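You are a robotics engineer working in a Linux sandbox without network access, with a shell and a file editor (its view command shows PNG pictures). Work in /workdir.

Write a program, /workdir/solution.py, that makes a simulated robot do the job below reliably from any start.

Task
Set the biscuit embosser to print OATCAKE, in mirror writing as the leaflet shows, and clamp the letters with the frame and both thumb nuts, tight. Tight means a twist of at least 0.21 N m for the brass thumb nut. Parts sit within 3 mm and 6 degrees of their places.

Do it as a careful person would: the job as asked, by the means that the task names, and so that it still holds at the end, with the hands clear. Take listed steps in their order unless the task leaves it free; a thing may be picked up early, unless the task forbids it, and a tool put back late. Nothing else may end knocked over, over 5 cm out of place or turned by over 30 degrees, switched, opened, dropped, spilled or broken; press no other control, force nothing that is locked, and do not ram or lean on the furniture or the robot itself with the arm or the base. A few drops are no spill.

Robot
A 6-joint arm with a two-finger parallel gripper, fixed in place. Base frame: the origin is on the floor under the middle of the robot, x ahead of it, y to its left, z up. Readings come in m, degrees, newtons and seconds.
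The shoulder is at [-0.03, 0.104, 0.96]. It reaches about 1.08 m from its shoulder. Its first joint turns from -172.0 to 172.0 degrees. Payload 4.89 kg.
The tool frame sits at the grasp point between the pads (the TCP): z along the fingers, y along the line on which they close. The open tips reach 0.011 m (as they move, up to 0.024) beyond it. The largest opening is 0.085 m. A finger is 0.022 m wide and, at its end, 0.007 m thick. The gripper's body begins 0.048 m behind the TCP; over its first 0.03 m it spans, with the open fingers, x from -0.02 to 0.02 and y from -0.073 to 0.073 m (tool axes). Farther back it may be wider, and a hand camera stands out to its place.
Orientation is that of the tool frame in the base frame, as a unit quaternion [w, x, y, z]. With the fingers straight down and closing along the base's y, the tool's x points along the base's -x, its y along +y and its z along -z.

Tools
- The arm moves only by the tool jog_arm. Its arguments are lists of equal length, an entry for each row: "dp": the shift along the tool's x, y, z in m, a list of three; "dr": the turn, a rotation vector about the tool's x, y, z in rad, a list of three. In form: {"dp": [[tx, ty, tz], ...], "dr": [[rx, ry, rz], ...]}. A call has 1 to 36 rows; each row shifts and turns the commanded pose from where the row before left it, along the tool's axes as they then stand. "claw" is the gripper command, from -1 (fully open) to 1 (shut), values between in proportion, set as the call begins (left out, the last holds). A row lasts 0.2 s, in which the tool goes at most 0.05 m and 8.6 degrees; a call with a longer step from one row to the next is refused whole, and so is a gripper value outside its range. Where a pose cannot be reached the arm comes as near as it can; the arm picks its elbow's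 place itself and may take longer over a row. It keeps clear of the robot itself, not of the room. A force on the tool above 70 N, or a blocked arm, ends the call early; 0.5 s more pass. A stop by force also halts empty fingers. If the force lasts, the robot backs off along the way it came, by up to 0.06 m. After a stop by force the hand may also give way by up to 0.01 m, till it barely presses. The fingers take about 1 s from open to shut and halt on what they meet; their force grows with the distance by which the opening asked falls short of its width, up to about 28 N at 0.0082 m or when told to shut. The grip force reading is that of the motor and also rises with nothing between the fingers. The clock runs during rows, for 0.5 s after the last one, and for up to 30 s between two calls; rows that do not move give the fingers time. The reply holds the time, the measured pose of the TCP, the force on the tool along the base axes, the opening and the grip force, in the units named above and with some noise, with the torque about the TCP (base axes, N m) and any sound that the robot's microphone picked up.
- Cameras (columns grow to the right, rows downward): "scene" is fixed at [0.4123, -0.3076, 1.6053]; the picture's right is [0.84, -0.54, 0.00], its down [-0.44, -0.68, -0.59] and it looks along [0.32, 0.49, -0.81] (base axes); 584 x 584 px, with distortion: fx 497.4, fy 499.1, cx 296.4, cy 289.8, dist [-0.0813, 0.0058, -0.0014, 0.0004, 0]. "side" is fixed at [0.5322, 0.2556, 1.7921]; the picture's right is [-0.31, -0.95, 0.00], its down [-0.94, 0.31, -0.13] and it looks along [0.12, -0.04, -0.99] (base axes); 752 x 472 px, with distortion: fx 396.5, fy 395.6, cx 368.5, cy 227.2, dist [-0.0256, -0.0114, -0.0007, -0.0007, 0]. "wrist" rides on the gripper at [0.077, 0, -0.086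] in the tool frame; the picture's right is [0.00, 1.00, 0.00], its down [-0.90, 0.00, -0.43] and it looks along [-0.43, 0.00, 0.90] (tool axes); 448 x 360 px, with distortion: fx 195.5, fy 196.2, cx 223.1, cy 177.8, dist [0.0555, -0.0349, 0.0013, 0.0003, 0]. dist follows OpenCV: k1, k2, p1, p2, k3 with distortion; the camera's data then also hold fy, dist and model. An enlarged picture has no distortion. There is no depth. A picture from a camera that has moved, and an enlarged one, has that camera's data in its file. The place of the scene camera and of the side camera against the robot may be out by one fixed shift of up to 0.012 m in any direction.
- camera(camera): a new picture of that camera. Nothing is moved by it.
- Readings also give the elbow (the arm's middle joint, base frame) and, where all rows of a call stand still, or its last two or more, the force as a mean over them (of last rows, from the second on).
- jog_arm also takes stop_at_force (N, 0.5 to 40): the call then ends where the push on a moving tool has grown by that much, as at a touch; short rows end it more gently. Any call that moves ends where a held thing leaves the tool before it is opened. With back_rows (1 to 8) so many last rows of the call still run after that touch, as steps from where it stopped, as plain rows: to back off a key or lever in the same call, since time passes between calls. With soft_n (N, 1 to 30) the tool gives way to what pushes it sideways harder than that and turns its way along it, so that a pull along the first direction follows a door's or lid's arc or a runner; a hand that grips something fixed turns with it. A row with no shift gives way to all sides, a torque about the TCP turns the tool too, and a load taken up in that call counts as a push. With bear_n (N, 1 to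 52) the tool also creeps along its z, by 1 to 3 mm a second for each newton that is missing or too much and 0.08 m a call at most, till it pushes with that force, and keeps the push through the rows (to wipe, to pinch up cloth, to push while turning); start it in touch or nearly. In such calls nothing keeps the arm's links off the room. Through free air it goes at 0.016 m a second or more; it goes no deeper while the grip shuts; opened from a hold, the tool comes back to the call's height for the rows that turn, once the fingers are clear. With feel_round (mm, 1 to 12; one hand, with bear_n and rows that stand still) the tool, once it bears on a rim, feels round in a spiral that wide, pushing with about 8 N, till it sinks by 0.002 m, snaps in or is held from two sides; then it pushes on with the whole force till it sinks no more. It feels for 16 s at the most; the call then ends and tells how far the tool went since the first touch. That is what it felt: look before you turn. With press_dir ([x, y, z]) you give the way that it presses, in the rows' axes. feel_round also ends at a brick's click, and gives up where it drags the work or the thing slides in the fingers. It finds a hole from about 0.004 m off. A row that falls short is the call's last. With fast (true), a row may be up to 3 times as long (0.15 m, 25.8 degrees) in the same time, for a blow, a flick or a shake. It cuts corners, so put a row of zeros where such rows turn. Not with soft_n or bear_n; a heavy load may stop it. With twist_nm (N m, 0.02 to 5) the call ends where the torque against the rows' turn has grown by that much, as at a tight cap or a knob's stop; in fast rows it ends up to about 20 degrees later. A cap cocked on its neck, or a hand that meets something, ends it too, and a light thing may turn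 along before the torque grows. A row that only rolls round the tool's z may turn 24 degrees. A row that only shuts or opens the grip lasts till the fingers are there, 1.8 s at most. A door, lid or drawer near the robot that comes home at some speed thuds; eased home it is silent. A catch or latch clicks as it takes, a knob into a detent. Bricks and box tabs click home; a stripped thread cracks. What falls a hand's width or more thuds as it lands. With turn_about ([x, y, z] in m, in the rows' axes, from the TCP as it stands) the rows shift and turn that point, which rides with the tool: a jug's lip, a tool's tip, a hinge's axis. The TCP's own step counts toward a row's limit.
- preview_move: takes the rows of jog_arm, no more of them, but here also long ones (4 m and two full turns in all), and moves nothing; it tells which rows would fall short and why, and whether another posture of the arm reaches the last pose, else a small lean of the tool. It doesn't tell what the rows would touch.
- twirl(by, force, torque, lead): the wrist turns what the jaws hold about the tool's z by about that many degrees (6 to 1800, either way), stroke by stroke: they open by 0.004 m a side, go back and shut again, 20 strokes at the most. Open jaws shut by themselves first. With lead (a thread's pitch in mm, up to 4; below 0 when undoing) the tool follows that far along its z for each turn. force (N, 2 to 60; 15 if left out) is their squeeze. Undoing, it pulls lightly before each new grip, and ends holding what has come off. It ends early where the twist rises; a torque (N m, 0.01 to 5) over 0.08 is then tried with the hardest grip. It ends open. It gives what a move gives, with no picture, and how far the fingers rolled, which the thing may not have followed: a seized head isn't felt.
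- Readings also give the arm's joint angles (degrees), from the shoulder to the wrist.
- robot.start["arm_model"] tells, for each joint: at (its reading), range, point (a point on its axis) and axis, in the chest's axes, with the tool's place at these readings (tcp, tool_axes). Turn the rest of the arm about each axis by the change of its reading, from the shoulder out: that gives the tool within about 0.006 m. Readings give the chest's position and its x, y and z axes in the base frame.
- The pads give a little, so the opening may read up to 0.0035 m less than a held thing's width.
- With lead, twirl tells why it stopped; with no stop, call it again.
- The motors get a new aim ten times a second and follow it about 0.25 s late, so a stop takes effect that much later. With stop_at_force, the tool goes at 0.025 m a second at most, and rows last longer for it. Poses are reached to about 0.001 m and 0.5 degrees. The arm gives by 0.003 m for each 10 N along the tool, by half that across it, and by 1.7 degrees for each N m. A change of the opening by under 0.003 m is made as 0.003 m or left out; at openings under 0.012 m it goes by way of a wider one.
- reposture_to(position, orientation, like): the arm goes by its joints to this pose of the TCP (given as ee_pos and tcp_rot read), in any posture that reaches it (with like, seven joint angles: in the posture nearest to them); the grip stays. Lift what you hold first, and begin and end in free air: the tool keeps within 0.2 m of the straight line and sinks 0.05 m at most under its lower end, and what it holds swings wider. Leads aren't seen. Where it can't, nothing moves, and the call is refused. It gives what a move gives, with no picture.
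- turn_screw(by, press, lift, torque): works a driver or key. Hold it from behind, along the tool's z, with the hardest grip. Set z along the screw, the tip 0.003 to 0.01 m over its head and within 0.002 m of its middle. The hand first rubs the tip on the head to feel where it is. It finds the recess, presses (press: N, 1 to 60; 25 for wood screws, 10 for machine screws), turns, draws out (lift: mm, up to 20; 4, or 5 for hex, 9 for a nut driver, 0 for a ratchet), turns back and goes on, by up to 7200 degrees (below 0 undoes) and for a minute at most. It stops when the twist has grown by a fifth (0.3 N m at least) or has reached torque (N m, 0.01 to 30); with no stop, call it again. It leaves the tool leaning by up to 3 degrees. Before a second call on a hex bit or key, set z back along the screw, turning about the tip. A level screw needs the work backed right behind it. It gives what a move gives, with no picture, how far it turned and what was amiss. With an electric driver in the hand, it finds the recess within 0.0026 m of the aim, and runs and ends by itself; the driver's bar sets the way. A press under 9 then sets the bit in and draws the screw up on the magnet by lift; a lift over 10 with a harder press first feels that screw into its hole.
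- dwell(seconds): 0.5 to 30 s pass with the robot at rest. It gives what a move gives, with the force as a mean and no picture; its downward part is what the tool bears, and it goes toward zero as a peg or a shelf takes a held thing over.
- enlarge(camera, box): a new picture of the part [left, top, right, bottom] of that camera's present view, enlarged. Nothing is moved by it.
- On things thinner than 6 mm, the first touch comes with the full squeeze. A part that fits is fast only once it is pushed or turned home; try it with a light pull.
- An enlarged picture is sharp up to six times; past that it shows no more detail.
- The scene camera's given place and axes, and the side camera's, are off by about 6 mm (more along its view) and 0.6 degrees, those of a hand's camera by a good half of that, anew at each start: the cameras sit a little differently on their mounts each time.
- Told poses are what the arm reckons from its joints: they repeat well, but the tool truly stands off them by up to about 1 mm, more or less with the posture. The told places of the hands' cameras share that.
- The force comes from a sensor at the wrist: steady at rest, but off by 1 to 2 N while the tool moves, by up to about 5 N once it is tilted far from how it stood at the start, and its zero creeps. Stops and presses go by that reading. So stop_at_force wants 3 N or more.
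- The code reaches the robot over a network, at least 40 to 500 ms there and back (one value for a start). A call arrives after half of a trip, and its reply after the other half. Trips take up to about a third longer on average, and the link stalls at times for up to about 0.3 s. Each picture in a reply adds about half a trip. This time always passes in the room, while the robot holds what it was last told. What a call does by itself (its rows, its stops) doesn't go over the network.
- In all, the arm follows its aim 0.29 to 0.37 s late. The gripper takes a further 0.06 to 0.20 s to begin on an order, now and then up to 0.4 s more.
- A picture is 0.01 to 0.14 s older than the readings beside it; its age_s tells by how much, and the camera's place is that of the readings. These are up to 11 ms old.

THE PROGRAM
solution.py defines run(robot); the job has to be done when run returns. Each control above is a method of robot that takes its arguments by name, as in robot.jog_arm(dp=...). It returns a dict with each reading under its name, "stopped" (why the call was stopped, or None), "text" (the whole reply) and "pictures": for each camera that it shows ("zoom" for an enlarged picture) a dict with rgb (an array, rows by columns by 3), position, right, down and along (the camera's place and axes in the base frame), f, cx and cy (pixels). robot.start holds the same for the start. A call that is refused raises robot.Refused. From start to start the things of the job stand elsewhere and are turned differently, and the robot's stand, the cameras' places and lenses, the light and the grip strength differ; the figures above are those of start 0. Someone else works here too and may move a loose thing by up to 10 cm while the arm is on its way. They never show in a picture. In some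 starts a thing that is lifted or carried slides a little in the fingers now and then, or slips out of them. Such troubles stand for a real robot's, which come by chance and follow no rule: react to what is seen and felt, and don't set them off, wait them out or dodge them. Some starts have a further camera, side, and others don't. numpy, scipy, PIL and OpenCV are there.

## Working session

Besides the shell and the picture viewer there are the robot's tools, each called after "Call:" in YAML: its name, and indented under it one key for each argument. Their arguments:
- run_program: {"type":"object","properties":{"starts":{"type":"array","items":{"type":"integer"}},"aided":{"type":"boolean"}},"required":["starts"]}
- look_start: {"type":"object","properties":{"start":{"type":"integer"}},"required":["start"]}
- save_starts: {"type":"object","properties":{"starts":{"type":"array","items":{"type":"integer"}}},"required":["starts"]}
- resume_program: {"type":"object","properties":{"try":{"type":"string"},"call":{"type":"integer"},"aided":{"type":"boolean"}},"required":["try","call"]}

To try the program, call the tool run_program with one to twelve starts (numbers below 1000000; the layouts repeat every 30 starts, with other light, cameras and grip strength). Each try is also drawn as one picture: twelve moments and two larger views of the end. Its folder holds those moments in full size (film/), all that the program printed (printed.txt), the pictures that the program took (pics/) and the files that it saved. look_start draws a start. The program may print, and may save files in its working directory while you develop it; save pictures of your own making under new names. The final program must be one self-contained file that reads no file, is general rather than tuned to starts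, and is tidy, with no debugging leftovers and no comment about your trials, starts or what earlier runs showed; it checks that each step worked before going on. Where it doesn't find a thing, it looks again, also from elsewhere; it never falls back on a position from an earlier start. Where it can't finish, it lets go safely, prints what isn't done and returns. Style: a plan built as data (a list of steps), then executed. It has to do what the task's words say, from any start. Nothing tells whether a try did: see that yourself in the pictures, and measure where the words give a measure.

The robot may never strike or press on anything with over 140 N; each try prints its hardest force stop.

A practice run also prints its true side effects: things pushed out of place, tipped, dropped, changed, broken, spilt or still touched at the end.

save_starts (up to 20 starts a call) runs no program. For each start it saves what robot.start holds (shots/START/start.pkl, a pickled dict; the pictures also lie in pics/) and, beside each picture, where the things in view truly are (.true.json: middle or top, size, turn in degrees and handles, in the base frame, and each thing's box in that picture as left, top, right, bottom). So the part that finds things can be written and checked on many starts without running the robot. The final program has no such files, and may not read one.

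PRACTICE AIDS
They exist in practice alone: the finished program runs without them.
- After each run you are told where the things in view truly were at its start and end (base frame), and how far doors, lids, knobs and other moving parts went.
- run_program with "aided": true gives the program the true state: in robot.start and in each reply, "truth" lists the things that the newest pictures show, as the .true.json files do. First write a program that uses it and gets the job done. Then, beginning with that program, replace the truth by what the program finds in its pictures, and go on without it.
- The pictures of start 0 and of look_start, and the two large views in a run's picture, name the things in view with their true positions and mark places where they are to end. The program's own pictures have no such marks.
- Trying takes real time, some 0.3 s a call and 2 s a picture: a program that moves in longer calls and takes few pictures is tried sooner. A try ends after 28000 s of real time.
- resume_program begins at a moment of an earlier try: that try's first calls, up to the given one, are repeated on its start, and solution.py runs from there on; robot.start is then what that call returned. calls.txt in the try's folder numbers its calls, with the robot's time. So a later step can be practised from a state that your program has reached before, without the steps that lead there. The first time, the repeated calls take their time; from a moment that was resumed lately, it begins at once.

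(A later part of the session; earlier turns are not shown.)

```bash
cd /workdir; cat src/p7_hands.py
```

```text
# ---------------------------------------------------------------- grips

LEANS = [sign * lean for lean in (10, 20, 30, 38, 45, 52) for sign in (-1, 1)]
APPROACH = 0.035    # the last stretch to a grip runs along the tool's axis


@dataclass(eq=False)
class Grip:
    tool: np.ndarray    # the tool's pose in the thing's frame
    width: float
    cost: float         # 0 for a grip that the part can be fitted from


def grip_family(closings, width, depth, leans=(0,), offsets=(0,), base=STILL, cost=0.0):
    """Grips that lean about the closing line, with the fingers' lowest corner at a depth (degrees and mm)."""
    grips = []
    for closing, lean, offset in product(closings, leans, offsets):
        tips = np.array([offset * np.sign(lean), 0, depth + 11 * abs(np.sin(lean * DEG))]) * MM
        tool = (base @ turn(Z * closing * DEG) @ shift(tips) @ turn(Y * lean * DEG) @ FINGERS_DOWN
                @ shift(-Z * tip_reach(width * MM)))
        grips.append(Grip(tool, width * MM, cost + abs(lean) / 20))
    return grips


@lru_cache(maxsize=None)
def grips_for(kind):
    ends, sides, all_round = (0, 180), (90, 270), range(0, 360, 15)
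    if kind == "frame":
        return grip_family(ends, 52, 1.2)
    if kind == "nut":
        upside_down = shift(Z * NUT_HEIGHT * MM) @ turn(X * np.pi)
        return (grip_family(all_round, 29, 7) + grip_family(all_round, 29, 3, LEANS, (0, -4))
                + grip_family(all_round, 29, 3, LEANS, (0, -4), upside_down, 1))
    upside_down = shift(Z * BLOCK_HEIGHT * MM) @ turn(X * np.pi)
    return (grip_family(ends, 26, 13) + grip_family(ends, 26, 12.5, LEANS, (0, 2.5))
            + grip_family(sides, 22, 9, [0] + LEANS, cost=0.5)
            + grip_family(ends, 36, 16, LEANS, (0, 2.5), upside_down, 1))


def landings(thing):
    """The orientations in which a thing may be set down, the best first; from a small tilt it rocks upright."""
    upright = [STILL] + [turn(heading(side * DEG) * 15 * DEG) for side in range(0, 360, 90)]
    on_side = [turn(heading(side * DEG) * np.pi / 2)
               for side in (range(0, 360, 15) if thing.kind == "nut" else (90, 270))]
    return on_side if tilt_of(thing.pose) > 125 * DEG else upright


def is_upright(thing):
    return tilt_of(thing.pose) < 0.1 * DEG


# ---------------------------------------------------------------- picking up and setting down

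NUDGED = (2 * MM,) * 3 + (3 * DEG,) * 2 + (10 * DEG,)
HELD_FIRM = (2 * MM, 0.7 * MM, 0.5 * MM, 0.3 * DEG, 0.4 * DEG, 0.5 * DEG)
HELD_SLID = (8 * MM, 0.7 * MM, 8 * MM, 0.3 * DEG, 15 * DEG, 0.5 * DEG)


class Handler(Surveyor):
    """Picks things up and sets them down."""

    def __init__(self, robot):
        super().__init__(robot)
        self.grip, self.taken_from = None, None
        self.used = Counter()    # how often each thing's grips were tried, so that retries differ

    def above(self, tool, opening):
        """The tool pose from which the open hand comes down to a grip."""
        back = tool @ shift(-Z * APPROACH)
        return shift(Z * max(0, self.bench.level + CRUISE - lowest([(hand_shape(round(opening / MM)), back)]))) @ back

    def room_to_grip(self, thing, tool, width, opening):
        """The least room that the hand has on its way into a grip and out of it."""
        room = self.bench.hand_room(tool, width, thing)
        for pose in (tool, tool @ shift(-Z * APPROACH / 2), self.above(tool, opening), shift(Z * 0.075) @ tool):
            if room > 0:
                room = min(room, self.bench.hand_room(pose, opening, *([] if pose is tool else [thing])))
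        return room

    def ways_to_grip(self, thing, grips):
        """The (grip, opening) pairs that the hand has room for, the best first."""
        ways = []
        for grip, spare in product(grips, (0.016, 0.009)):
            tool = thing.pose @ grip.tool
            lean = np.pi - tilt_of(tool)
            if lean < 56 * DEG:
                room = self.room_to_grip(thing, tool, grip.width, grip.width + spare)
                merit = (min(room, 4 * MM) / MM - grip.cost - lean / (40 * DEG) + 50 * spare
                         - 0.2 * abs(self.linkage.solve(tool)[1]) - 1.5 * self.used[thing.kind, grip])
                ways += [(merit, grip, grip.width + spare)] if room > 0.6 * MM else []
        return [way[1:] for way in sorted(ways, key=lambda way: -way[0])]

    def views_along(self, thing):
        """Pictures of a thing from where the hand is: one of each end of a long thing, and one of the whole."""
        if thing.kind not in ("bed", "frame"):
            return [self.arm.look(square(thing.middle, 0.032))]
        ends = [apply(thing.pose, (x * MM, 0, thing.shape.middle[2])) for x in (-STUD_X, STUD_X)]
        return [self.arm.look(square(end, 0.04)) for end in ends] + [self.arm.look(thing.corners)]

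    def confirm(self, thing):
        """Measures a thing again, as it may have been moved."""
        play = NUDGED if not is_upright(thing) else LEVEL if thing.kind == "frame" else SLIDING
        pose, score = fit_thing(thing.kind, thing.pose, self.views_along(thing), self.bench.bodies(thing), play)
        if score < 0.55:
            raise Trouble(f"the {thing.kind} is not where it was")
        thing.pose = from_axes(thing.pose[:3, 0], pose[:3, 2], pose[:3, 3]) if thing.kind == "nut" else pose

    def close_on(self, thing, grip, opening, squeeze=0.0):
        """Comes down from above a thing and closes on it."""
        tool = thing.pose @ grip.tool
        self.arm.move(tool @ shift(-Z * APPROACH), rest=True)
        if self.arm.move(tool, stride=0.005, stop_at_force=6) and gap(self.arm.pose, tool)[0] > 3 * MM:
            self.arm.move(tool @ shift(-Z * APPROACH))
            raise Trouble(f"the fingers met something at the {thing.kind}")
        self.arm.set_opening(squeeze)
        if abs(self.arm.opening - grip.width) > 3.6 * MM:
            self.arm.set_opening(opening)
            self.arm.move(tool @ shift(-Z * APPROACH))
            raise Trouble(f"the fingers did not close on the {thing.kind} as they should")

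    def pick(self, thing, grip, opening):
        self.travel(self.above(thing.pose @ grip.tool, opening), opening)
        self.confirm(thing)
        self.used[thing.kind, grip] += 1
        self.close_on(thing, grip, opening)
        self.held, self.hold, self.grip, self.taken_from = thing, inverse(grip.tool), grip, thing.pose
        self.arm.move(shift(Z * 0.012) @ self.arm.aim, stride=0.004)
        self.arm.move(self.lifted(self.arm.aim), stride=0.02)
        self.check_grip()
        self.used[thing.kind, grip] -= 1

    def still_holds(self):
        return self.held is not None and abs(self.arm.opening - self.grip.width) < 4 * MM

    def check_grip(self):
        if not self.still_holds():
            raise Trouble(f"the {self.held.kind} has slipped from the fingers")

    def measure_hold(self, views):
        """Finds how the held thing sits between the pads, in which it may have slid."""
        thing, guess = self.held, self.arm.pose @ self.hold
        spin = (0.5,) if thing.kind == "nut" else HELD_FIRM[5:]
        firm = fit_thing(thing.kind, guess, views, (), HELD_FIRM[:5] + spin, (2, 1, 0.6))
        slid = fit_thing(thing.kind, guess, views, (), HELD_SLID[:5] + spin, (7, 3, 1.5, 0.8, 0.6))
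        pose, score = slid if slid[1] > firm[1] + 0.06 else firm
        if score < 0.35:
            raise Trouble(f"the {thing.kind} cannot be made out in the fingers")
        thing.pose = from_axes(guess[:3, 0], pose[:3, 2], pose[:3, 3]) if thing.kind == "nut" else pose
        self.hold = inverse(self.arm.pose) @ thing.pose

    def release(self):
        """Opens a little, draws back and rises."""
        opening = self.grip.width + 0.009
        self.arm.set_opening(opening)
        self.held = None
        self.arm.move(self.arm.aim @ shift(-Z * APPROACH), self.above(self.arm.aim, opening), stride=0.02, rest=True)

    def places_for(self, thing, hold, kept_clear=()):
        """Yields poses on free spots in which the hand can set the thing down from this hold."""
        now = thing.pose @ inverse(hold)
        for landing in landings(thing):
            if np.pi - tilt_of(landing @ inverse(hold)) > 56 * DEG:
                continue
            turns = sorted((turn(Z * yaw * DEG) @ landing for yaw in range(0, 360, 30)),
                           key=lambda pose: gap(pose @ inverse(hold), now)[1])
            for spot, pose in product(self.bench.free_spots(thing, kept_clear)[:60:4], turns):
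                pose = shift(spot - Z * lowest([(thing.shape, pose)])) @ pose
                if self.room_to_grip(thing, pose @ inverse(hold), 0.029, 0.045) > 1.5 * MM:
                    yield pose

    def set_down(self, pose):
        """Lowers the held thing till it touches, and lets go; tells whether that was at the pose."""
        thing, tool = self.held, pose @ inverse(self.hold)
        self.travel(self.lifted(tool))
        self.check_grip()
        if not self.arm.move(shift(Z * 0.008) @ tool, stride=0.005, stop_at_force=5):
            self.arm.move(shift(-Z * 0.006) @ tool, stride=0.0015, stop_at_force=4)
        self.check_grip()
        if self.arm.pose[2, 3] > tool[2, 3] + 0.012:
            self.arm.move(self.lifted(self.arm.aim))
            return False
        self.release()
        thing.pose = pose
        if tilt_of(pose) < 20 * DEG and thing.kind != "frame":
            thing.pose = level_pose((*pose[:2, 3], self.bench.level), yaw_of(pose))
        return True

    def restage(self, thing, kept_clear=()):
        """Sets a part down upright on a free spot; one that is upside down is laid on its side."""
        grips = [grip for grip in grips_for(thing.kind)
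                 if any(np.pi - tilt_of(landing @ grip.tool) < 56 * DEG for landing in landings(thing))]
        for grip, opening in self.ways_to_grip(thing, grips)[:40]:
            pose = next(self.places_for(thing, inverse(grip.tool), kept_clear), None)
            if pose is not None:
                self.pick(thing, grip, opening)
                if not self.set_down(pose):
                    raise Trouble(f"the spot for the {thing.kind} was not free")
                self.find_again(thing)
                return
        raise Trouble(f"there is no way to take hold of the {thing.kind}")

    def find_again(self, thing):
        """Measures a part that has just been set down, as it may have rocked or rolled."""
        self.bench.things.remove(thing)
        colour, point = BRASS if thing.kind == "nut" else RED, thing.middle
        view = self.view_of(point, 0.04, 0, 8, 0.2) if is_upright(thing) else None
        pose, score = fit_thing(thing.kind, thing.pose, [view], self.bench.bodies(), SLIDING,
                                (7, 3, 1.5, 0.6)) if view else (None, 0)
        found = Thing(thing.kind, pose) if score > 0.68 else self.inspect(colour, point)
        if found is None:
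            raise Trouble(f"the {thing.kind} is not where it was set down")
        self.bench.things.append(found)

    def let_go(self):
        """Frees the hand after a trouble: what it holds is set down, not dropped."""
        if self.still_holds():
            thing = self.held
            try:
                self.arm.move(self.lifted(self.arm.aim), stride=0.01)
                thing.pose = self.arm.pose @ self.hold
                places = [] if thing.kind == "frame" else list(islice(self.places_for(thing, self.hold), 0, 40, 13))
                if any(self.set_down(pose) for pose in places + [self.taken_from]):
                    return
            except Trouble:
                pass
            if self.still_holds():
                self.arm.move(shift(-Z * (CRUISE + 0.03)) @ self.arm.aim, stride=0.004, stop_at_force=4)
                self.release()
        self.held = None
        if self.arm.opening > 0.015 and self.arm.grip_force > 10:
            self.arm.set_opening(min(self.arm.opening + 0.008, WIDEST))
        self.arm.move(self.lifted(self.arm.aim), stride=0.02)
```

```bash
cd /workdir; cat src/p8_job.py src/p9_plan.py dev/log.py build.sh
```

```text
# ---------------------------------------------------------------- the job

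FRAME_SEAT = shift(Z * (POCKET_FLOOR + FOOT_HEIGHT) * MM)
THREAD_PITCH = 1.3 * MM
THREAD_LENGTH = 7.2 * MM    # a nut slides down its stud to this far above its seat
SECTOR = 54 * DEG           # the letters leave the fingers this much room to turn a nut
NUT_OPENING, NUT_SQUEEZE = 0.036, 0.024


def pocket_seat(place):
    """The seat of the word's letter at that place; the word runs from right to left."""
    return shift(np.array([((len(WORD) - 1) / 2 - place) * POCKET_PITCH, 0, POCKET_FLOOR]) * MM)


def nut_seat(side):
    return FRAME_SEAT @ shift(np.array([side * STUD_X, 0, FRAME_THICKNESS]) * MM)


class Job(Handler):
    """The steps of the plan.  Each does nothing if its work is already done."""

    # ---- the bed

    def reach_to_spare(self, bed):
        return min(self.linkage.solve(bed @ nut_seat(side) @ shift(Z * 0.08) @ FINGERS_DOWN)[2] for side in (-1, 1))

    def ready_bed(self):
        """Slides the bed a little nearer if the hand could not stand upright over its studs."""
        bench, bed = self.bench, self.bench.bed
        if self.reach_to_spare(bed.pose) > 0.010:
            return
        goal = self.nearer_place(bed)
        way = [(bed.shape, between(bed.pose, goal, share)) for share in (0, 0.33, 0.67, 1)]
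        grips = [Grip(turn(X * lean * DEG) @ shift(X * x) @ grip.tool, grip.width, abs(lean) / 3 + abs(x) * 10)
                 for grip, lean, x in product(grip_family((0, 180), 60, 6), (0, -4, 4, -8, 8), (0, -0.04, 0.04))]
        self.clear([(shape, shift(Z * 2 * MM) @ pose) for shape, pose in way[1:]], way)
        for grip, opening in self.ways_to_grip(bed, grips):
            if bench.hand_room(goal @ grip.tool, opening, bed) > 0:
                self.travel(self.above(bed.pose @ grip.tool, opening), opening)
                self.track_bed(self.views_along(bed))
                self.close_on(bed, grip, opening, grip.width - 0.006)
                self.arm.move(goal @ grip.tool, stride=0.003, stop_at_force=30)
                bench.put_bed(level_pose((*(self.arm.pose @ inverse(grip.tool))[:2, 3], bench.level), yaw_of(goal)))
                self.grip = grip
                self.release()
                self.track_bed(self.bed_views())
                break
        if self.reach_to_spare(bed.pose) < 0.007:
            raise Trouble("the bed is out of reach")

    def nearer_place(self, bed):
        """The least slide and turn that bring the bed within reach and push nothing that must stay."""
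        bench, inward = self.bench, -self.linkage.outward(bed.middle)
        raised, movable = shift(Z * 0.006), bench.loose_parts() + bench.fitted() + [bed]
        movable.remove(bench.one("frame"))
        moves = sorted(product(np.arange(0, 0.046, 0.003), np.arange(-24, 25, 4) * DEG),
                       key=lambda move: move[0] + 0.06 * abs(move[1]))
        for wanted, (slide, angle) in product((0.018, 0.011), moves):
            goal = shift(slide * inward) @ bed.pose @ turn(Z * angle)
            if self.reach_to_spare(goal) > wanted and bench.room((bed.shape, raised @ goal), *movable) > 4 * MM:
                return goal
        raise Trouble("there is no room to bring the bed nearer")

    def track_bed(self, views):
        """Measures the bed again, by the frame once that hides it."""
        bench = self.bench
        marker = bench.one("frame") if self.frame_fitted() else bench.bed
        pose, score = fit_thing(marker.kind, marker.pose, views, bench.bodies(marker), SLIDING, (2.5, 1.2, 0.6))
        if score < 0.5:
            raise Trouble("the bed is not where it was")
        bench.put_bed(pose if marker is bench.bed else pose @ inverse(marker.seat))

    def clear(self, bodies, kept_clear=()):
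        """Moves loose parts out of the way of the bodies."""
        for thing in self.bench.loose_parts():
            if thing.kind != "frame" and any(separation(body, thing.body) < 1.5 * MM for body in bodies):
                self.restage(thing, kept_clear)

    # ---- fitting the parts

    def take(self, kind, seat):
        """Picks a part of this kind up in a grip that it can be fitted from, by way of other grips if need be."""
        bench = self.bench
        for _ in range(4):
            parts = [thing for thing in bench.loose_parts() if thing.kind == kind]
            if not parts and bench.one("blank"):
                self.restage(bench.one("blank"))
                continue
            for thing in sorted(parts, key=lambda thing: gap(thing.pose, bench.bed.pose @ seat)[0]):
                ways = self.ways_to_grip(thing, [grip for grip in grips_for(kind) if grip.cost == 0])
                if ways:
                    self.pick(thing, *ways[0])
                    return
            if not parts or kind == "frame":
                break
            self.restage(parts[0])
        raise Trouble(f"the {kind} could not be taken")

    def held_seat(self, seat):
        """The seat, turned as the held part's symmetry allows so that the fingers close across the bed."""
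        spins = {"nut": range(0, 360, 15), "frame": (0, 180), "O": (0, 180)}.get(self.held.kind, (0,))
        seats = [seat @ turn(Z * spin * DEG) for spin in spins]
        seats = [pose for pose in seats if abs((pose @ inverse(self.hold))[1, 1]) > np.cos(7.6 * DEG)] or seats
        return min(seats, key=lambda pose: gap(self.bench.bed.pose @ pose @ inverse(self.hold), self.arm.aim)[1])

    def sight(self, seat):
        """Hovers by the seat, measures the bed and the held part, and gives the tool pose that fits it."""
        bench, thing = self.bench, self.held
        aside = {"frame": 0.05, "nut": 0.015}.get(thing.kind, 0) * -self.linkage.outward(bench.bed.middle)
        self.travel(shift(aside + Z * 0.018 * (thing.kind == "nut"))
                    @ self.lifted(bench.bed.pose @ seat @ inverse(self.hold)))
        self.check_grip()
        close = self.views_along(thing)
        self.measure_hold(close)
        goal = bench.bed.pose @ seat
        if thing.kind == "frame":
            self.track_bed(self.views_along(bench.bed))
        else:
            close = [self.arm.look(square(goal[:3, 3] + Z * 0.01, 0.045))]
            self.track_bed(close + [self.arm.look(bench.bed.corners)])
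        goal = bench.bed.pose @ seat
        if thing.kind == "nut":
            stud, score = fit(SHAPES["stud"], shift((*goal[:2, 3], bench.level + STUD_TOP * MM)), close,
                              [thing.body], (MM, MM, 1e-7, 1e-6, 1e-6, 1e-6), (1.5, 0.8, 0.5))
            goal[:2, 3] = stud[:2, 3] if score > 0.4 else goal[:2, 3]
        tool = goal @ inverse(self.hold)
        if np.pi - tilt_of(tool) > 12 * DEG or gap(self.hold, inverse(self.grip.tool))[0] > 6 * MM:
            raise Trouble(f"the {thing.kind} has slid too far in the fingers")
        return tool

    def lower(self, tool, entry, slack):
        """Lowers the held part, and feels for its way where it catches; tells whether it is home."""
        arm = self.arm
        arm.move(self.lifted(tool), rest=True)
        if not arm.move(shift(Z * (entry + 0.005)) @ tool, stride=0.005, stop_at_force=6):
            arm.move(shift(Z * (entry + 0.004)) @ tool, rest=True)
            arm.move(shift(-Z * 0.003) @ tool, stride=0.002, stop_at_force=6)
        for push in (dict(bear_n=8), dict(bear_n=5, feel_round=4)) * 2:
            self.check_grip()
            height = arm.pose[2, 3] - tool[2, 3]
            if height < slack or height > entry + 0.004:
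                break
            arm.rows([STILL] * 4, **push)
        return arm.pose[2, 3] - tool[2, 3] < slack

    def fit_part(self, kind, seat, entry, slack=2.5 * MM):
        """Brings a part to its seat, which it begins to enter at this height above it."""
        bench = self.bench
        if bench.at_seat(seat):
            return
        goal = bench.bed.pose @ seat
        grip = grips_for(kind)[0]
        self.clear([(SHAPES[kind], shift(Z * by) @ goal) for by in (0, 0.02)]
                   + [(hand_shape(round(grip.width / MM) + 4), goal @ grip.tool)])
        self.take(kind, seat)
        thing, seat = self.held, self.held_seat(seat)
        for _ in range(3):
            if self.lower(self.sight(seat), entry, slack):
                thing.seat, thing.pose = seat, bench.bed.pose @ seat
                self.release()
                return thing
            self.arm.move(self.lifted(self.arm.aim), stride=0.01)
        raise Trouble(f"the {kind} would not go in")

    def set_block(self, place):
        block = self.fit_part(WORD[place], pocket_seat(place), (POCKET_RIM - POCKET_FLOOR) * MM)
        if block:
            views = self.views_along(block)
            self.track_bed(views + [self.arm.look(self.bench.bed.corners)])
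            if not self.in_place(block, views):
                block.seat = None
                raise Trouble(f"the {block.kind} does not sit in its pocket")

    def lay_frame(self):
        frame = self.fit_part("frame", FRAME_SEAT, (STUD_TOP - POCKET_FLOOR - FOOT_HEIGHT) * MM)
        if frame:
            pose, score = fit(frame.shape, frame.pose, self.views_along(frame), self.bench.bodies(frame), FREE)
            if score < 0.5 or np.abs(apply(pose, frame.shape.corners) - frame.corners)[:, 2].max() > 4 * MM:
                frame.seat = None
                raise Trouble("the frame does not lie on the blocks' feet")

    # ---- the nuts

    def put_nut(self, side):
        seat = shift(Z * THREAD_LENGTH) @ nut_seat(side)
        self.fit_part("nut", seat, STUD_TOP * MM - seat[2, 3], 4 * MM)

    def stroke_start(self, nut):
        """The tool pose, closing nearly across the bed, from which a nut is turned."""
        tips = self.bench.bed.pose @ shift((*nut.seat[:2, 3], 0.037 + tip_reach(0.029)))
        tools = [tips @ turn(Z * (flip + SECTOR / 2)) @ FINGERS_DOWN for flip in (0, np.pi)]
        return min(tools, key=lambda tool: gap(tool, self.arm.aim)[1] + 9 * (not all(
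            self.linkage.reaches(tool @ turn(Z * by)) for by in (0, SECTOR))))

    def measure_nut(self, nut):
        """Looks at a nut on its stud from above; gives its height over its seat."""
        bench = self.bench
        self.travel(self.above(self.stroke_start(nut), NUT_OPENING), NUT_OPENING)
        views = [self.arm.look(square(nut.middle, 0.035))]
        self.track_bed(views + [self.arm.look(bench.bed.corners)])
        pose, score = max((fit_thing("nut", shift(Z * by * MM) @ nut.pose, views, bench.bodies(nut),
                                     (0.5 * MM, 0.5 * MM, 0.01, 1e-6, 1e-6, 0.5), (2, 1, 0.5)) for by in (-2, 2)),
                          key=lambda result: result[1])
        if score < 0.4:
            nut.seat = None
            raise Trouble("a nut is not on its stud")
        nut.seat = inverse(bench.bed.pose) @ pose
        nut.pose = pose
        return nut.seat[2, 3] - nut_seat(1)[2, 3]

    def reach_round(self, nut):
        """Lowers the open fingers round a nut that has just been measured."""
        start = self.stroke_start(nut)
        self.arm.move(start @ shift(-Z * 0.02), rest=True)
        if self.arm.move(start, stride=0.004, stop_at_force=6):
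            raise Trouble("the fingers met something beside a nut")
        return start

    def swing_back(self, start):
        """Opens and returns to the start of a stroke."""
        self.arm.roll(rotation_vector(inverse(self.arm.aim) @ start)[2], 23 * DEG, claw=claw_for(NUT_OPENING))
        if sum(gap(self.arm.aim, start)) > 1e-4:
            self.arm.move(start)

    def run_down(self, side):
        """Spins a nut down to just above the frame, which one tight nut alone would lever up."""
        nut = self.bench.at_seat(nut_seat(side))
        for _ in range(5):
            height = 0 if nut.twist else self.measure_nut(nut)
            if height < 1.4 * MM:
                return
            start = self.reach_round(nut)
            turns = min((height - 0.7 * MM) / THREAD_PITCH, 4)
            for count in range(round(turns * 2 * np.pi / SECTOR)):
                press = dict(bear_n=4) if count < 3 and height > THREAD_LENGTH - 2 * MM else dict(twist_nm=0.13)
                stopped = self.arm.roll(SECTOR, 19 * DEG, claw=claw_for(NUT_SQUEEZE), **press)
                self.swing_back(start)
                if stopped and "twist_nm" in press:
                    break
                nut.seat = shift(-Z * THREAD_PITCH * SECTOR / (2 * np.pi)) @ nut.seat
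        raise Trouble("a nut does not run down its stud")

    def tighten(self, side, twist):
        """Turns a nut until the wrist, at rest, feels this twist (N m)."""
        arm, nut = self.arm, self.bench.at_seat(nut_seat(side))
        if nut.twist >= twist:
            return
        self.measure_nut(nut)
        start = self.reach_round(nut)
        for _ in range(20):
            zero = np.mean([arm.rows([STILL] * 2) or arm.torque[2] for _ in range(2)])
            if arm.roll(SECTOR, 6 * DEG, claw=1.0, twist_nm=0.09):
                while rotation_vector(inverse(start) @ arm.aim)[2] < SECTOR and nut.twist < twist:
                    arm.rows([turn(Z * 3 * DEG), STILL, STILL])
                    if arm.torque[2] - zero >= twist:
                        nut.twist = twist
            self.swing_back(start)
            if nut.twist >= twist:
                return
        raise Trouble("a nut does not come tight")

    # ---- the end

    def check_result(self):
        views = self.bed_views()
        self.track_bed(views)
        for thing in self.bench.fitted():
            if thing.kind == "nut":
                thing.seat = nut_seat(np.sign(thing.seat[0, 3]))
                thing.pose = self.bench.bed.pose @ thing.seat
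            if not self.in_place(thing, views):
                raise Trouble(f"the {thing.kind} is not seen in its place")

    def stand_clear(self):
        point = self.arm.aim[:3, 3]
        self.travel(shift(0.12 * (Z - self.linkage.outward(point))) @ self.lifted(self.arm.aim))


# ---------------------------------------------------------------- the plan

TIGHT = 0.33       # N m, with a good margin over the 0.21 that is asked for
TRIES, ALL_TRIES = 5, 16


@dataclass(frozen=True)
class Step:
    title: str
    action: str
    arguments: tuple = ()


def make_plan():
    """The leaflet's order: T, A, O, then E, K, A, C, the frame and the two nuts."""
    sides = {1: "right", -1: "left"}
    plan = [Step("bring the bed within reach", "ready_bed")]
    plan += [Step(f"set letter {place + 1}, {WORD[place]}", "set_block", (place,)) for place in (2, 1, 0, 6, 5, 4, 3)]
    plan += [Step("lay the frame over the letters", "lay_frame")]
    for side, name in sides.items():
        plan += [Step(f"put the {name} nut on its stud", "put_nut", (side,)),
                 Step(f"run the {name} nut down", "run_down", (side,))]
    plan += [Step(f"turn the {sides[side]} nut to {twist} N m", "tighten", (side, twist))
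             for side, twist in ((-1, 0.10), (1, 0.2), (-1, TIGHT), (1, TIGHT))]
    return plan + [Step("check the result", "check_result")]


def run(robot):
    job, plan = Job(robot), make_plan()
    failures, done = Counter(), 0
    while done < len(plan) and max(failures.values(), default=0) < TRIES and sum(failures.values()) < ALL_TRIES:
        try:
            job.survey()
            done = 0
            for step in plan:
                getattr(job, step.action)(*step.arguments)
                done += 1
        except (Trouble, robot.Refused) as trouble:
            print(f"Trouble at '{plan[done].title}': {trouble}")
            failures[done] += 1
            job.let_go()
    try:
        job.stand_clear()
    except (Trouble, robot.Refused) as trouble:
        print(f"The hand could not be drawn back: {trouble}")
    for step in plan[done:]:
        print("Not done:", step.title)


# ======== DEV TAIL
import pickle, time, traceback
np.set_printoptions(suppress=True,linewidth=200)
def show(T): return '%s yaw %.1f tilt %.1f'%(np.round(T[:3,3]*1e3,1), yaw_of(T)/DEG, tilt_of(T)/DEG)
def tw(T): return np.round(twist_of(T)*[1e3,1e3,1e3,57.3,57.3,57.3],2)
class Spy:
    def __init__(s, robot): s.r=robot; s.start=robot.start; s.Refused=robot.Refused; s.n=0; s.t=0; s.pic=0
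    def __getattr__(s, name):
        f=getattr(s.r,name)
        def call(**kw):
            r=f(**kw); s.n+=1; s.t=r.get('t',s.t); s.pic+=name=='enlarge'
            if name!='enlarge' and (r.get('stopped') or 'bear_n' in kw):
                print('     #%d'%s.n,{k:(len(v) if k=='dp' else round(v,2)) for k,v in kw.items() if k!='dr'},'p',np.round(np.array(r['ee_pos'])*1e3,1),'F',r['wrist_force'],'T',r['ft_torque'],'w',r['gripper_width'],str(r.get('stopped'))[:70])
            return r
        return call
SPY=None; VIEWS=[]; JOB=None
def say(*a): print('#%d t%.0f v%d'%(SPY.n,SPY.t,len(VIEWS)),*a)
_look=Arm.look
def look(self,points=None):
    v=_look(self,points); v.no=len(VIEWS)
    VIEWS.append(dict(jpg=cv2.imencode('.png',np.clip(v.rgb+.5,0,255).astype(np.uint8))[1],told=v.told,f=v.f,centre=v.centre,tool=v.hand[0][1],opening=round(self.opening/MM),call=SPY.n)); return v
Arm.look=look
FITS=[]; DEPTH=[0]
def _wrapfit(f,name):
    def g(*a,**k):
        DEPTH[0]+=1
        try: r=f(*a,**k)
        finally: DEPTH[0]-=1
        if DEPTH[0]==0 and name!='identify':
            kind=a[0] if isinstance(a[0],str) else next(n for n,s in SHAPES.items() if s is a[0])
            print('       fit%d'%len(FITS),kind,'v',[v.no for v in a[2]][:3],tw(inverse(a[1])@r[0]),'%.2f'%r[1])
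            others=a[3] if len(a)>3 else k.get('others',())
            FITS.append(dict(kind=kind,guess=a[1],pose=r[0],score=r[1],views=[v.no for v in a[2]],others=[(next(n for n,s in SHAPES.items() if s is o[0]),o[1]) for o in others],rest=a[4:],kw={x:y for x,y in k.items() if x!='others'}))
        elif DEPTH[0]==0: print('       identify',r[0].kind,show(r[0].pose),'%.2f'%r[1],'v',[v.no for v in a[2]])
        return r
    return g
fit=_wrapfit(fit,'fit'); fit_thing=_wrapfit(fit_thing,'fit_thing'); identify=_wrapfit(identify,'identify')
def _wrap(name):
    f=getattr(Job,name)
    def g(self,*a,**k):
        d=[x.kind if isinstance(x,Thing) else 'grip(c%.1f w%.0f)'%(x.cost,x.width/MM) if isinstance(x,Grip) else round(x,3) if isinstance(x,(int,float)) else x for x in a if isinstance(x,(Thing,Grip,int,float,str))]
        say(name,*d); r=f(self,*a,**k)
        if name=='lower': say('  lowered',r,tw(inverse(a[0])@self.arm.pose),'hold',tw(self.grip.tool@self.hold))
        if name=='measure_nut': say('  height %.2f'%(r/MM))
        if name=='tighten': say('  twist',self.arm.torque)
        if name=='survey': print('   level %.1f'%(self.bench.level/MM),[(t.kind,np.round(t.middle*1e3).astype(int).tolist(),round(tilt_of(t.pose)/DEG)) for t in self.bench.things])
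        return r
    setattr(Job,name,g)
for _n in 'survey inspect pick restage set_down let_go ready_bed set_block lay_frame put_nut run_down tighten check_result lower measure_nut'.split(): _wrap(_n)
_init=Job.__init__
def init(self,robot):
    global JOB; JOB=self; _init(self,robot)
Job.__init__=init
_run=run
def run(robot):
    global SPY; SPY=Spy(robot)
    try: _run(SPY)
    except Exception: print(traceback.format_exc())
    say('END cpu %.0f'%time.process_time())
    pickle.dump(dict(views=VIEWS,fits=FITS,mount=JOB.arm.lens.mount,gains=JOB.arm.lens.gains,things=[(t.kind,t.pose,t.seat) for t in JOB.bench.things] if JOB.bench else None,board=JOB.bench and JOB.bench.board.pose),open('dev.pkl','wb'))
#!/bin/bash
# usage: build.sh [extra files]; concatenates the sources into solution.py
cd /workdir
if [ $# -eq 0 ]; then cat src/p[0-9]*.py > solution.py; else cat src/p[0-9]*.py "$@" > solution.py; fi
python3 -m py_compile solution.py && wc -l solution.py
```

```bash
cd /workdir; grep -n -E "Trouble|level |END" runs/016_start*/printed.txt | cut -c1-260
```

```text
runs/016_start14/printed.txt:31:   level 749.5 [('frame', [725, 250, 768], 0), ('bed', [948, 213, 774], 0), ('R', [906, 520, 765], 0), ('E', [858, -101, 765], 0), ('A', [899, -10, 765], 0), ('C', [855, 139, 765], 0), ('O', [911, 396, 765], 0), ('A', [680, -72,
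runs/016_start14/printed.txt:136:Trouble at 'lay the frame over the letters': the frame does not lie on the blocks' feet
runs/016_start14/printed.txt:161:   level 747.1 [('bed', [921, 206, 771], 0), ('E', [907, 283, 775], 0), ('A', [930, 155, 775], 0), ('C', [921, 206, 775], 0), ('A', [916, 232, 775], 0), ('K', [912, 258, 775], 0), ('T', [925, 181, 775], 0), ('O', [934, 129, 775
runs/016_start14/printed.txt:184:Trouble at 'lay the frame over the letters': the frame does not lie on the blocks' feet
runs/016_start14/printed.txt:284:Trouble at 'lay the frame over the letters': not found: A, T, C, K, E
runs/016_start14/printed.txt:382:Trouble at 'lay the frame over the letters': not found: A, K, E
runs/016_start14/printed.txt:483:Trouble at 'lay the frame over the letters': not found: A, K, E
runs/016_start14/printed.txt:495:#1054 t1984 v483 END cpu 220
runs/016_start35/printed.txt:22:   level 748.6 [('frame', [726, 149, 767], 0), ('bed', [867, 150, 773], 0), ('A', [785, -165, 764], 0), ('R', [907, 419, 764], 0), ('A', [849, -176, 764], 0), ('E', [913, -210, 764], 0), ('O', [927, 267, 764], 0), ('K', [641, 25
runs/016_start35/printed.txt:134:Trouble at 'run the right nut down': a nut is not on its stud
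runs/016_start35/printed.txt:148:   level 748.6 [('frame', [867, 151, 774], 0), ('bed', [867, 151, 773], 0), ('A', [867, 177, 776], 0), ('A', [867, 99, 776], 0), ('E', [867, 229, 776], 0), ('O', [867, 73, 776], 0), ('K', [867, 203, 776], 0), ('T', [867, 125, 7
runs/016_start35/printed.txt:187:Trouble at 'run the right nut down': a nut is not on its stud
runs/016_start35/printed.txt:201:   level 748.6 [('frame', [868, 152, 774], 0), ('bed', [868, 152, 773], 0), ('A', [868, 178, 776], 0), ('A', [869, 100, 776], 0), ('E', [868, 230, 776], 0), ('O', [869, 74, 776], 0), ('K', [868, 204, 776], 0), ('T', [868, 126, 
runs/016_start35/printed.txt:216:Trouble at 'put the right nut on its stud': the nut has slipped from the fingers
runs/016_start35/printed.txt:230:   level 748.6 [('frame', [869, 151, 774], 0), ('bed', [869, 151, 773], 0), ('A', [869, 177, 776], 0), ('A', [870, 100, 776], 0), ('E', [868, 229, 776], 0), ('O', [870, 74, 776], 0), ('K', [868, 203, 776], 0), ('T', [869, 126, 
runs/016_start35/printed.txt:245:Trouble at 'put the right nut on its stud': the nut has slipped from the fingers
runs/016_start35/printed.txt:259:   level 748.6 [('frame', [871, 150, 774], 0), ('bed', [871, 150, 773], 0), ('A', [870, 176, 776], 0), ('A', [872, 98, 776], 0), ('E', [869, 227, 776], 0), ('O', [872, 72, 776], 0), ('K', [869, 201, 776], 0), ('T', [871, 124, 7
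runs/016_start35/printed.txt:275:Trouble at 'put the right nut on its stud': the arm was stopped on its way (stopped in row 3: the held thing left the tool; the commanded pose is now the measured one)
runs/016_start35/printed.txt:289:   level 748.6 [('frame', [872, 128, 774], 0), ('bed', [872, 128, 773], 0), ('A', [871, 154, 776], 0), ('A', [874, 76, 776], 0), ('E', [870, 206, 776], 0), ('O', [875, 50, 776], 0), ('K', [871, 180, 776], 0), ('T', [873, 102, 7
runs/016_start35/printed.txt:305:Trouble at 'put the right nut on its stud': the arm was stopped on its way (stopped in row 2: the held thing left the tool; the commanded pose is now the measured one)
runs/016_start35/printed.txt:319:   level 748.6 [('frame', [872, 125, 774], 0), ('bed', [872, 125, 773], 0), ('A', [871, 151, 776], 0), ('A', [873, 73, 776], 0), ('E', [870, 203, 776], 0), ('O', [874, 47, 776], 0), ('K', [870, 177, 776], 0), ('T', [872, 99, 77
runs/016_start35/printed.txt:335:Trouble at 'put the right nut on its stud': the arm was stopped on its way (stopped in row 4: the held thing left the tool; the commanded pose is now the measured one)
runs/016_start35/printed.txt:346:#505 t1043 v163 END cpu 92
runs/016_start37/printed.txt:24:   level 749.0 [('frame', [725, 199, 766], 0), ('bed', [844, 177, 773], 0), ('R', [905, 468, 765], 0), ('O', [958, 170, 765], 0), ('E', [955, -144, 765], 0), ('A', [630, -3, 755], 0), ('T', [806, 406, 765], 0), ('L', [815, -2, 7
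runs/016_start37/printed.txt:58:Trouble at 'set letter 2, A': the A would not go in
runs/016_start37/printed.txt:83:   level 749.3 [('bed', [843, 177, 773], 0), ('T', [835, 152, 777], 0), ('frame', [724, 199, 767], 0), ('R', [905, 468, 765], 0), ('O', [957, 171, 765], 0), ('E', [955, -144, 765], 0), ('A', [897, 74, 765], 0), ('L', [814, -2, 7
runs/016_start37/printed.txt:283:#702 t1397 v134 END cpu 37
runs/016_start6/printed.txt:25:   level 750.0 [('frame', [624, 201, 769], 1), ('bed', [801, 176, 774], 0), ('E', [693, -160, 765], 0), ('R', [804, 471, 765], 0), ('A', [774, -165, 765], 0), ('K', [543, 217, 755], 0), ('A', [655, -28, 765], 0), ('O', [874, 295,
runs/016_start6/printed.txt:152:Trouble at 'run the right nut down': a nut is not on its stud
runs/016_start6/printed.txt:166:   level 750.0 [('frame', [800, 175, 775], 0), ('bed', [800, 175, 774], 0), ('E', [800, 253, 777], 0), ('A', [800, 201, 777], 0), ('K', [800, 227, 777], 0), ('A', [800, 123, 777], 0), ('O', [801, 97, 777], 0), ('C', [800, 175, 7
runs/016_start6/printed.txt:181:Trouble at 'put the right nut on its stud': the nut has slipped from the fingers
runs/016_start6/printed.txt:195:   level 750.0 [('frame', [800, 173, 775], 0), ('bed', [800, 173, 774], 0), ('E', [799, 251, 777], 0), ('A', [799, 199, 777], 0), ('K', [799, 225, 777], 0), ('A', [800, 121, 777], 0), ('O', [800, 95, 777], 0), ('C', [800, 173, 7
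runs/016_start6/printed.txt:211:Trouble at 'put the right nut on its stud': the spot for the nut was not free
runs/016_start6/printed.txt:231:   level 750.0 [('frame', [816, 90, 775], 0), ('bed', [816, 90, 774], 0), ('E', [819, 168, 777], 0), ('A', [817, 116, 777], 0), ('K', [818, 142, 777], 0), ('A', [814, 38, 777], 0), ('O', [813, 12, 777], 0), ('C', [816, 90, 777],
runs/016_start6/printed.txt:247:Trouble at 'put the right nut on its stud': the spot for the nut was not free
runs/016_start6/printed.txt:373:Trouble at 'put the right nut on its stud': not found: bed, K, E
runs/016_start6/printed.txt:487:Trouble at 'put the right nut on its stud': not found: bed, K, E
runs/016_start6/printed.txt:498:#1006 t1801 v415 END cpu 209
```

```bash
cd /workdir; cut -c1-190 runs/016_start37/printed.txt | awk '/lay_frame/{p=1} p' | head -120
```

```text
#285 t564 v92 lay_frame
#285 t564 v92 pick frame grip(c0.0 w52) 0.068
       fit75 frame v [92, 93, 94] [ 0.08 -0.15  0.07 -0.    0.    0.09] 0.90
       fit76 frame v [95, 96, 97] [ 0.73  0.04  0.86 -0.27  0.2  -0.09] 0.91
       fit77 frame v [95, 96, 97] [ 1.53  0.05  0.81 -0.25  0.14 -0.09] 0.93
       fit78 bed v [98, 99, 100] [ 0.21  0.13 -0.    0.    0.    0.07] 0.74
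#301 t582 v101 lower 0.026 0.003
#305 t595 v101   lowered True [ 0.04 -0.43 -0.25 -0.01 -0.16 -0.04] hold [ 0.73  0.04  0.86 -0.27  0.2  -0.09]
       fit79 frame v [101, 102, 103] [ 0.14  0.17  0.49 -0.23  0.34  0.19] 0.91
#310 t599 v104 put_nut 1
#310 t599 v104 pick nut grip(c0.0 w29) 0.045
       fit80 nut v [104] [-0.28  0.26  0.    0.   -0.   20.94] 0.93
       fit81 nut v [105] [ 1.56 -0.4   0.36  0.02 -0.08 22.07] 0.99
       fit82 nut v [105] [ 1.52 -0.36  0.49  0.07 -0.2  22.12] 1.00
       fit83 frame v [106, 107] [-0.62 -0.02 -0.   -0.    0.    0.17] 0.99
       fit84 stud v [106] [-0.76  0.49  0.    0.   -0.   -0.  ] 0.72
#321 t619 v108 lower 0.013 0.004
     #325 {'dp': 10, 'stop_at_force': 6} p [810.1  72.5 815.6] F [-0.5, -0.3, 0.8] T [0.03, -0.09, 0.05] w 0.0295 stopped in row 10: the force on the tool changed by as much as was ask
#325 t628 v108   lowered True [-0.36 -0.26 -0.62  0.1  -0.08  0.04] hold [ 1.56 -0.4   0.36  0.04 -0.07 -0.  ]
#327 t632 v108 run_down 1
#327 t632 v108 measure_nut nut
       fit85 frame v [108, 109] [-0.24 -0.13  0.    0.   -0.   -0.14] 0.99
       fit86 nut v [108] [ 0.3  -0.6   2.55  0.    0.   -7.21] 0.97
       fit87 nut v [108] [ 0.3  -0.6  -1.44  0.    0.   -7.22] 0.97
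#330 t634 v110   height 7.76
     #333 {'dp': 4, 'claw': 0.44, 'bear_n': 4} p [808.9  70.9 810.2] F [-4.0, 0.0, 3.5] T [0.0, 0.06, 0.05] w 0.0275 None
     #336 {'dp': 4, 'claw': 0.44, 'bear_n': 4} p [809.6  70.5 808.4] F [-6.1, -1.2, 3.1] T [-0.05, -0.01, 0.01] w 0.0275 None
     #339 {'dp': 4, 'claw': 0.44, 'bear_n': 4} p [810.1  71.1 807.8] F [-5.3, 0.2, 4.9] T [0.03, -0.02, 0.07] w 0.0275 None
#389 t774 v110 measure_nut nut
       fit88 frame v [110, 111] [-0.06  0.12  0.    0.   -0.    0.13] 0.98
       fit89 nut v [110] [ 0.14 -0.14  3.07 -0.    0.    3.11] 0.97
       fit90 nut v [110] [ 0.14 -0.14 -0.93 -0.    0.    3.11] 0.97
#392 t776 v112   height 3.57
#424 t854 v112 measure_nut nut
       fit91 frame v [112, 113] [ 0.21  0.1   0.    0.   -0.   -0.22] 0.96
       fit92 nut v [112] [ 0.06 -0.08  2.67 -0.    0.   14.14] 0.96
       fit93 nut v [112] [ 0.06 -0.08 -1.33 -0.    0.   14.14] 0.97
#427 t855 v114   height 1.31
#427 t855 v114 put_nut -1
#427 t855 v114 pick nut grip(c0.0 w29) 0.045
       fit94 nut v [114] [-0.02  0.62  0.   -0.   -0.   -0.54] 0.98
       fit95 nut v [115] [ 0.2   0.05  0.96 -0.07 -0.1  30.11] 0.99
       fit96 nut v [115] [-0.27  0.06  1.56 -0.08  0.18 29.68] 0.97
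       fit97 frame v [116, 117] [-0.06  0.75  0.   -0.    0.    0.11] 0.94
       fit98 stud v [116] [-0.69 -0.94 -0.   -0.   -0.   -0.  ] 0.67
#438 t875 v118 lower 0.013 0.004
     #442 {'dp': 10, 'stop_at_force': 6} p [876.9 283.5 814.3] F [0.3, 0.2, -0.4] T [0.03, 0.07, 0.03] w 0.0301 stopped in row 10: the force on the tool changed by as much as was ask
#442 t884 v118   lowered True [ 0.13  0.52  0.07 -0.02 -0.02  0.16] hold [ 0.2   0.05  0.96 -0.04 -0.11  0.  ]
#444 t888 v118 run_down -1
#444 t888 v118 measure_nut nut
       fit99 frame v [118, 119] [ 0.72 -0.09  0.   -0.    0.   -0.03] 0.96
       fit100 nut v [118] [-0.31  0.53  2.19 -0.    0.   -0.92] 0.97
       fit101 nut v [118] [-0.32  0.52 -1.81 -0.    0.   -0.91] 0.97
#447 t890 v120   height 7.39
     #450 {'dp': 4, 'claw': 0.44, 'bear_n': 4} p [876.2 283.9 809.9] F [-4.3, -1.0, 3.6] T [0.0, 0.12, 0.05] w 0.0281 None
     #453 {'dp': 4, 'claw': 0.44, 'bear_n': 4} p [877.3 283.1 807. ] F [-6.3, -1.0, 3.3] T [-0.13, 0.06, 0.04] w 0.0275 None
     #456 {'dp': 4, 'claw': 0.44, 'bear_n': 4} p [878.8 284.6 807.8] F [0.0, -0.2, 3.0] T [0.1, 0.12, 0.04] w 0.0275 None
#506 t1028 v120 measure_nut nut
       fit102 frame v [120, 121] [ 0.21  0.02  0.   -0.    0.    0.13] 0.95
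       fit103 nut v [120] [-0.04  0.35  3.25 -0.    0.   10.99] 0.93
       fit104 nut v [120] [-0.05  0.34 -0.73 -0.    0.   11.19] 0.92
#509 t1030 v122   height 3.38
#539 t1100 v122 measure_nut nut
       fit105 frame v [122, 123] [-0.01  0.1   0.   -0.    0.    0.05] 0.96
       fit106 nut v [122] [-0.02 -0.03  2.55  0.    0.    0.14] 0.90
       fit107 nut v [122] [-0.01 -0.02 -1.44  0.    0.    0.17] 0.90
#542 t1102 v124   height 1.19
#542 t1102 v124 tighten -1 0.1
#542 t1102 v124 measure_nut nut
       fit108 frame v [124, 125] [ 0.03 -0.01  0.   -0.    0.    0.  ] 0.97
       fit109 nut v [124] [ 0.02  0.    2.05  0.    0.   -0.03] 0.89
       fit110 nut v [124] [ 0.03  0.01 -1.95  0.    0.   -0.04] 0.89
#545 t1105 v126   height 1.25
     #582 {'dp': 11, 'claw': 1.0, 'twist_nm': 0.09} p [876.5 283.7 811.3] F [-0.8, -0.9, -0.1] T [0.14, -0.11, -0.07] w 0.0275 stopped in row 7: the torque grew by the amount asked; the comm
#588 t1201 v126   twist [ 0.11 -0.12  0.02]
#588 t1201 v126 tighten 1 0.2
#588 t1201 v126 measure_nut nut
       fit111 frame v [126, 127] [-0.58 -1.51  0.   -0.   -0.    0.36] 0.89
       fit112 nut v [126] [ 0.33 -0.12  1.8  -0.   -0.   -0.27] 0.84
       fit113 nut v [126] [ 0.33 -0.13 -2.18 -0.   -0.   29.36] 0.85
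#591 t1204 v128   height 1.13
     #604 {'dp': 11, 'claw': 1.0, 'twist_nm': 0.09} p [809.5  70.5 810.3] F [-0.9, 0.0, -0.6] T [0.07, -0.1, -0.04] w 0.0275 stopped in row 11: the torque grew by the amount asked; the comma
     #613 {'dp': 11, 'claw': 1.0, 'twist_nm': 0.09} p [809.6  69.5 810.4] F [-0.4, -0.3, -0.3] T [0.08, -0.07, -0.02] w 0.0281 stopped in row 6: the torque grew by the amount asked; the comm
     #629 {'dp': 11, 'claw': 1.0, 'twist_nm': 0.09} p [810.   69.5 810.3] F [-0.7, -0.6, -0.7] T [0.06, -0.09, -0.06] w 0.0275 stopped in row 5: the torque grew by the amount asked; the comm
     #649 {'dp': 11, 'claw': 1.0, 'twist_nm': 0.09} p [810.   70.1 810.5] F [-1.6, -0.9, -0.4] T [0.15, -0.32, -0.12] w 0.0275 stopped in row 5: the torque grew by the amount asked; the comm
#666 t1337 v128   twist [ 0.1  -0.01 -0.01]
#666 t1337 v128 tighten -1 0.33
#666 t1337 v128 measure_nut nut
       fit114 frame v [128, 129] [ 0.67 -0.15 -0.    0.   -0.   -0.54] 0.92
       fit115 nut v [128] [-0.25 -1.35  0.37  0.    0.   -1.92] 0.92
       fit116 nut v [128] [-0.22 -1.35 -3.62  0.    0.   -1.15] 0.91
#669 t1340 v130   height -0.38
     #674 {'dp': 11, 'claw': 1.0, 'twist_nm': 0.09} p [876.9 283.2 810.5] F [0.2, -0.6, -0.4] T [0.14, -0.07, 0.13] w 0.0284 stopped in row 2: the torque grew by the amount asked; the comman
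#677 t1353 v130   twist [-0.01 -0.18  0.01]
#677 t1353 v130 tighten 1 0.33
#677 t1353 v130 measure_nut nut
       fit117 frame v [130, 131] [-0.35 -0.42 -0.    0.    0.   -0.02] 0.90
       fit118 nut v [130] [ 1.    1.12  0.68 -0.    0.    0.98] 0.92
       fit119 nut v [130] [ 0.98  1.14 -3.31 -0.    0.    0.97] 0.93
#680 t1356 v132   height -0.18
     #685 {'dp': 11, 'claw': 1.0, 'twist_nm': 0.09} p [809.7  69.9 810.7] F [-0.6, -1.1, -0.7] T [0.16, -0.14, -0.22] w 0.0275 stopped in row 5: the torque grew by the amount asked; the comm
#697 t1385 v132   twist [ 0.05 -0.12  0.  ]
#697 t1385 v132 check_result
       fit120 frame v [132, 133] [ 0.64 -0.68 -0.   -0.    0.    0.09] 0.92
       fit121 T v [132, 133] [-0.13  0.73 -0.   -0.   -0.   -0.13] 0.98
       fit122 frame v [132, 133] [ 0.   -0.02 -0.   -0.    0.   -0.02] 0.83
       fit123 E v [132, 133] [ 0.87  0.81 -0.   -0.   -0.    0.01] 0.98
       fit124 A v [132, 133] [-0.33  0.36 -0.   -0.   -0.   -0.15] 0.92
       fit125 C v [132, 133] [ 0.23  0.79 -0.   -0.   -0.   -0.01] 0.83
       fit126 nut v [132, 133] [ 0.01  0.33 -0.   -0.    0.   -1.54] 0.93
       fit127 nut v [132, 133] [ 0.78  1.32 -0.    0.   -0.    6.08] 0.90
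       fit128 O v [132, 133] [ 0.05 -0.43 -0.    0.   -0.   -0.46] 0.92
       fit129 K v [132, 133] [ 0.41  0.47 -0.   -0.   -0.    0.3 ] 0.89
       fit130 A v [132, 133] [ 0.32  0.51 -0.   -0.   -0.    0.1 ] 0.90
#702 t1397 v134 END cpu 37
```

```bash
cd /workdir; ls runs/016_start37; sed -n '570,700p' runs/016_start37/calls.txt | cut -c1-230
```

```text
calls.txt
dev.pkl
film
film.png
pics
printed.txt
solution.py
570 1162.5 s jog_arm
571 1164.9 s jog_arm
572 1166.3 s jog_arm
573 1167.7 s jog_arm
574 1172.0 s jog_arm
575 1174.0 s jog_arm
576 1175.4 s jog_arm
577 1176.8 s jog_arm
578 1182.4 s jog_arm
579 1184.4 s jog_arm
580 1185.8 s jog_arm
581 1187.2 s jog_arm
582 1191.0 s jog_arm
583 1192.6 s jog_arm
584 1194.2 s jog_arm
585 1195.8 s jog_arm
586 1197.4 s jog_arm
587 1199.6 s jog_arm
588 1200.8 s jog_arm
589 1203.6 s jog_arm
590 1204.0 s enlarge
591 1204.5 s enlarge
592 1206.5 s jog_arm
593 1208.5 s jog_arm
594 1209.9 s jog_arm
595 1211.3 s jog_arm
596 1216.9 s jog_arm
597 1219.1 s jog_arm
598 1220.5 s jog_arm
599 1221.8 s jog_arm
600 1225.8 s jog_arm
601 1227.8 s jog_arm
602 1229.2 s jog_arm
603 1230.6 s jog_arm
604 1235.3 s jog_arm
605 1236.9 s jog_arm
606 1238.5 s jog_arm
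607 1240.1 s jog_arm
608 1241.7 s jog_arm
609 1243.9 s jog_arm
610 1245.0 s jog_arm
611 1246.5 s jog_arm
612 1247.9 s jog_arm
613 1250.7 s jog_arm
614 1252.3 s jog_arm
615 1253.9 s jog_arm
616 1255.5 s jog_arm
617 1257.1 s jog_arm
618 1258.7 s jog_arm
619 1260.3 s jog_arm
620 1261.9 s jog_arm
621 1263.5 s jog_arm
622 1265.1 s jog_arm
623 1266.7 s jog_arm
624 1268.3 s jog_arm
625 1270.7 s jog_arm
626 1271.9 s jog_arm
627 1273.3 s jog_arm
628 1274.7 s jog_arm
629 1276.9 s jog_arm
630 1278.5 s jog_arm
631 1280.1 s jog_arm
632 1281.7 s jog_arm
633 1283.3 s jog_arm
634 1284.8 s jog_arm
635 1286.4 s jog_arm
636 1288.0 s jog_arm
637 1289.6 s jog_arm
638 1291.2 s jog_arm
639 1292.8 s jog_arm
640 1294.4 s jog_arm
641 1296.0 s jog_arm
642 1297.6 s jog_arm
643 1299.3 s jog_arm
644 1300.9 s jog_arm
645 1303.3 s jog_arm
646 1304.5 s jog_arm
647 1305.9 s jog_arm
648 1307.3 s jog_arm
649 1309.5 s jog_arm
650 1311.1 s jog_arm
651 1312.7 s jog_arm
652 1314.3 s jog_arm
653 1315.9 s jog_arm
654 1317.5 s jog_arm
655 1319.1 s jog_arm
656 1320.7 s jog_arm
657 1322.3 s jog_arm
658 1323.9 s jog_arm
659 1325.5 s jog_arm
660 1327.1 s jog_arm
661 1328.7 s jog_arm
662 1330.3 s jog_arm
663 1331.9 s jog_arm
664 1333.5 s jog_arm
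665 1335.5 s jog_arm
666 1336.7 s jog_arm
667 1339.5 s jog_arm
668 1339.8 s enlarge
669 1340.3 s enlarge
670 1342.3 s jog_arm
671 1344.6 s jog_arm
672 1346.0 s jog_arm
673 1347.3 s jog_arm
674 1349.0 s jog_arm
675 1350.5 s jog_arm
676 1352.1 s jog_arm
677 1353.3 s jog_arm
678 1356.1 s jog_arm
679 1356.5 s enlarge
680 1357.1 s enlarge
681 1359.0 s jog_arm
682 1361.2 s jog_arm
683 1362.6 s jog_arm
684 1364.1 s jog_arm
685 1366.2 s jog_arm
686 1367.8 s jog_arm
687 1369.4 s jog_arm
688 1371.0 s jog_arm
689 1372.6 s jog_arm
690 1374.2 s jog_arm
691 1375.8 s jog_arm
692 1377.5 s jog_arm
693 1379.1 s jog_arm
694 1380.7 s jog_arm
695 1382.2 s jog_arm
696 1384.0 s jog_arm
697 1385.2 s jog_arm
698 1388.0 s jog_arm
699 1388.4 s enlarge
700 1393.6 s jog_arm
```

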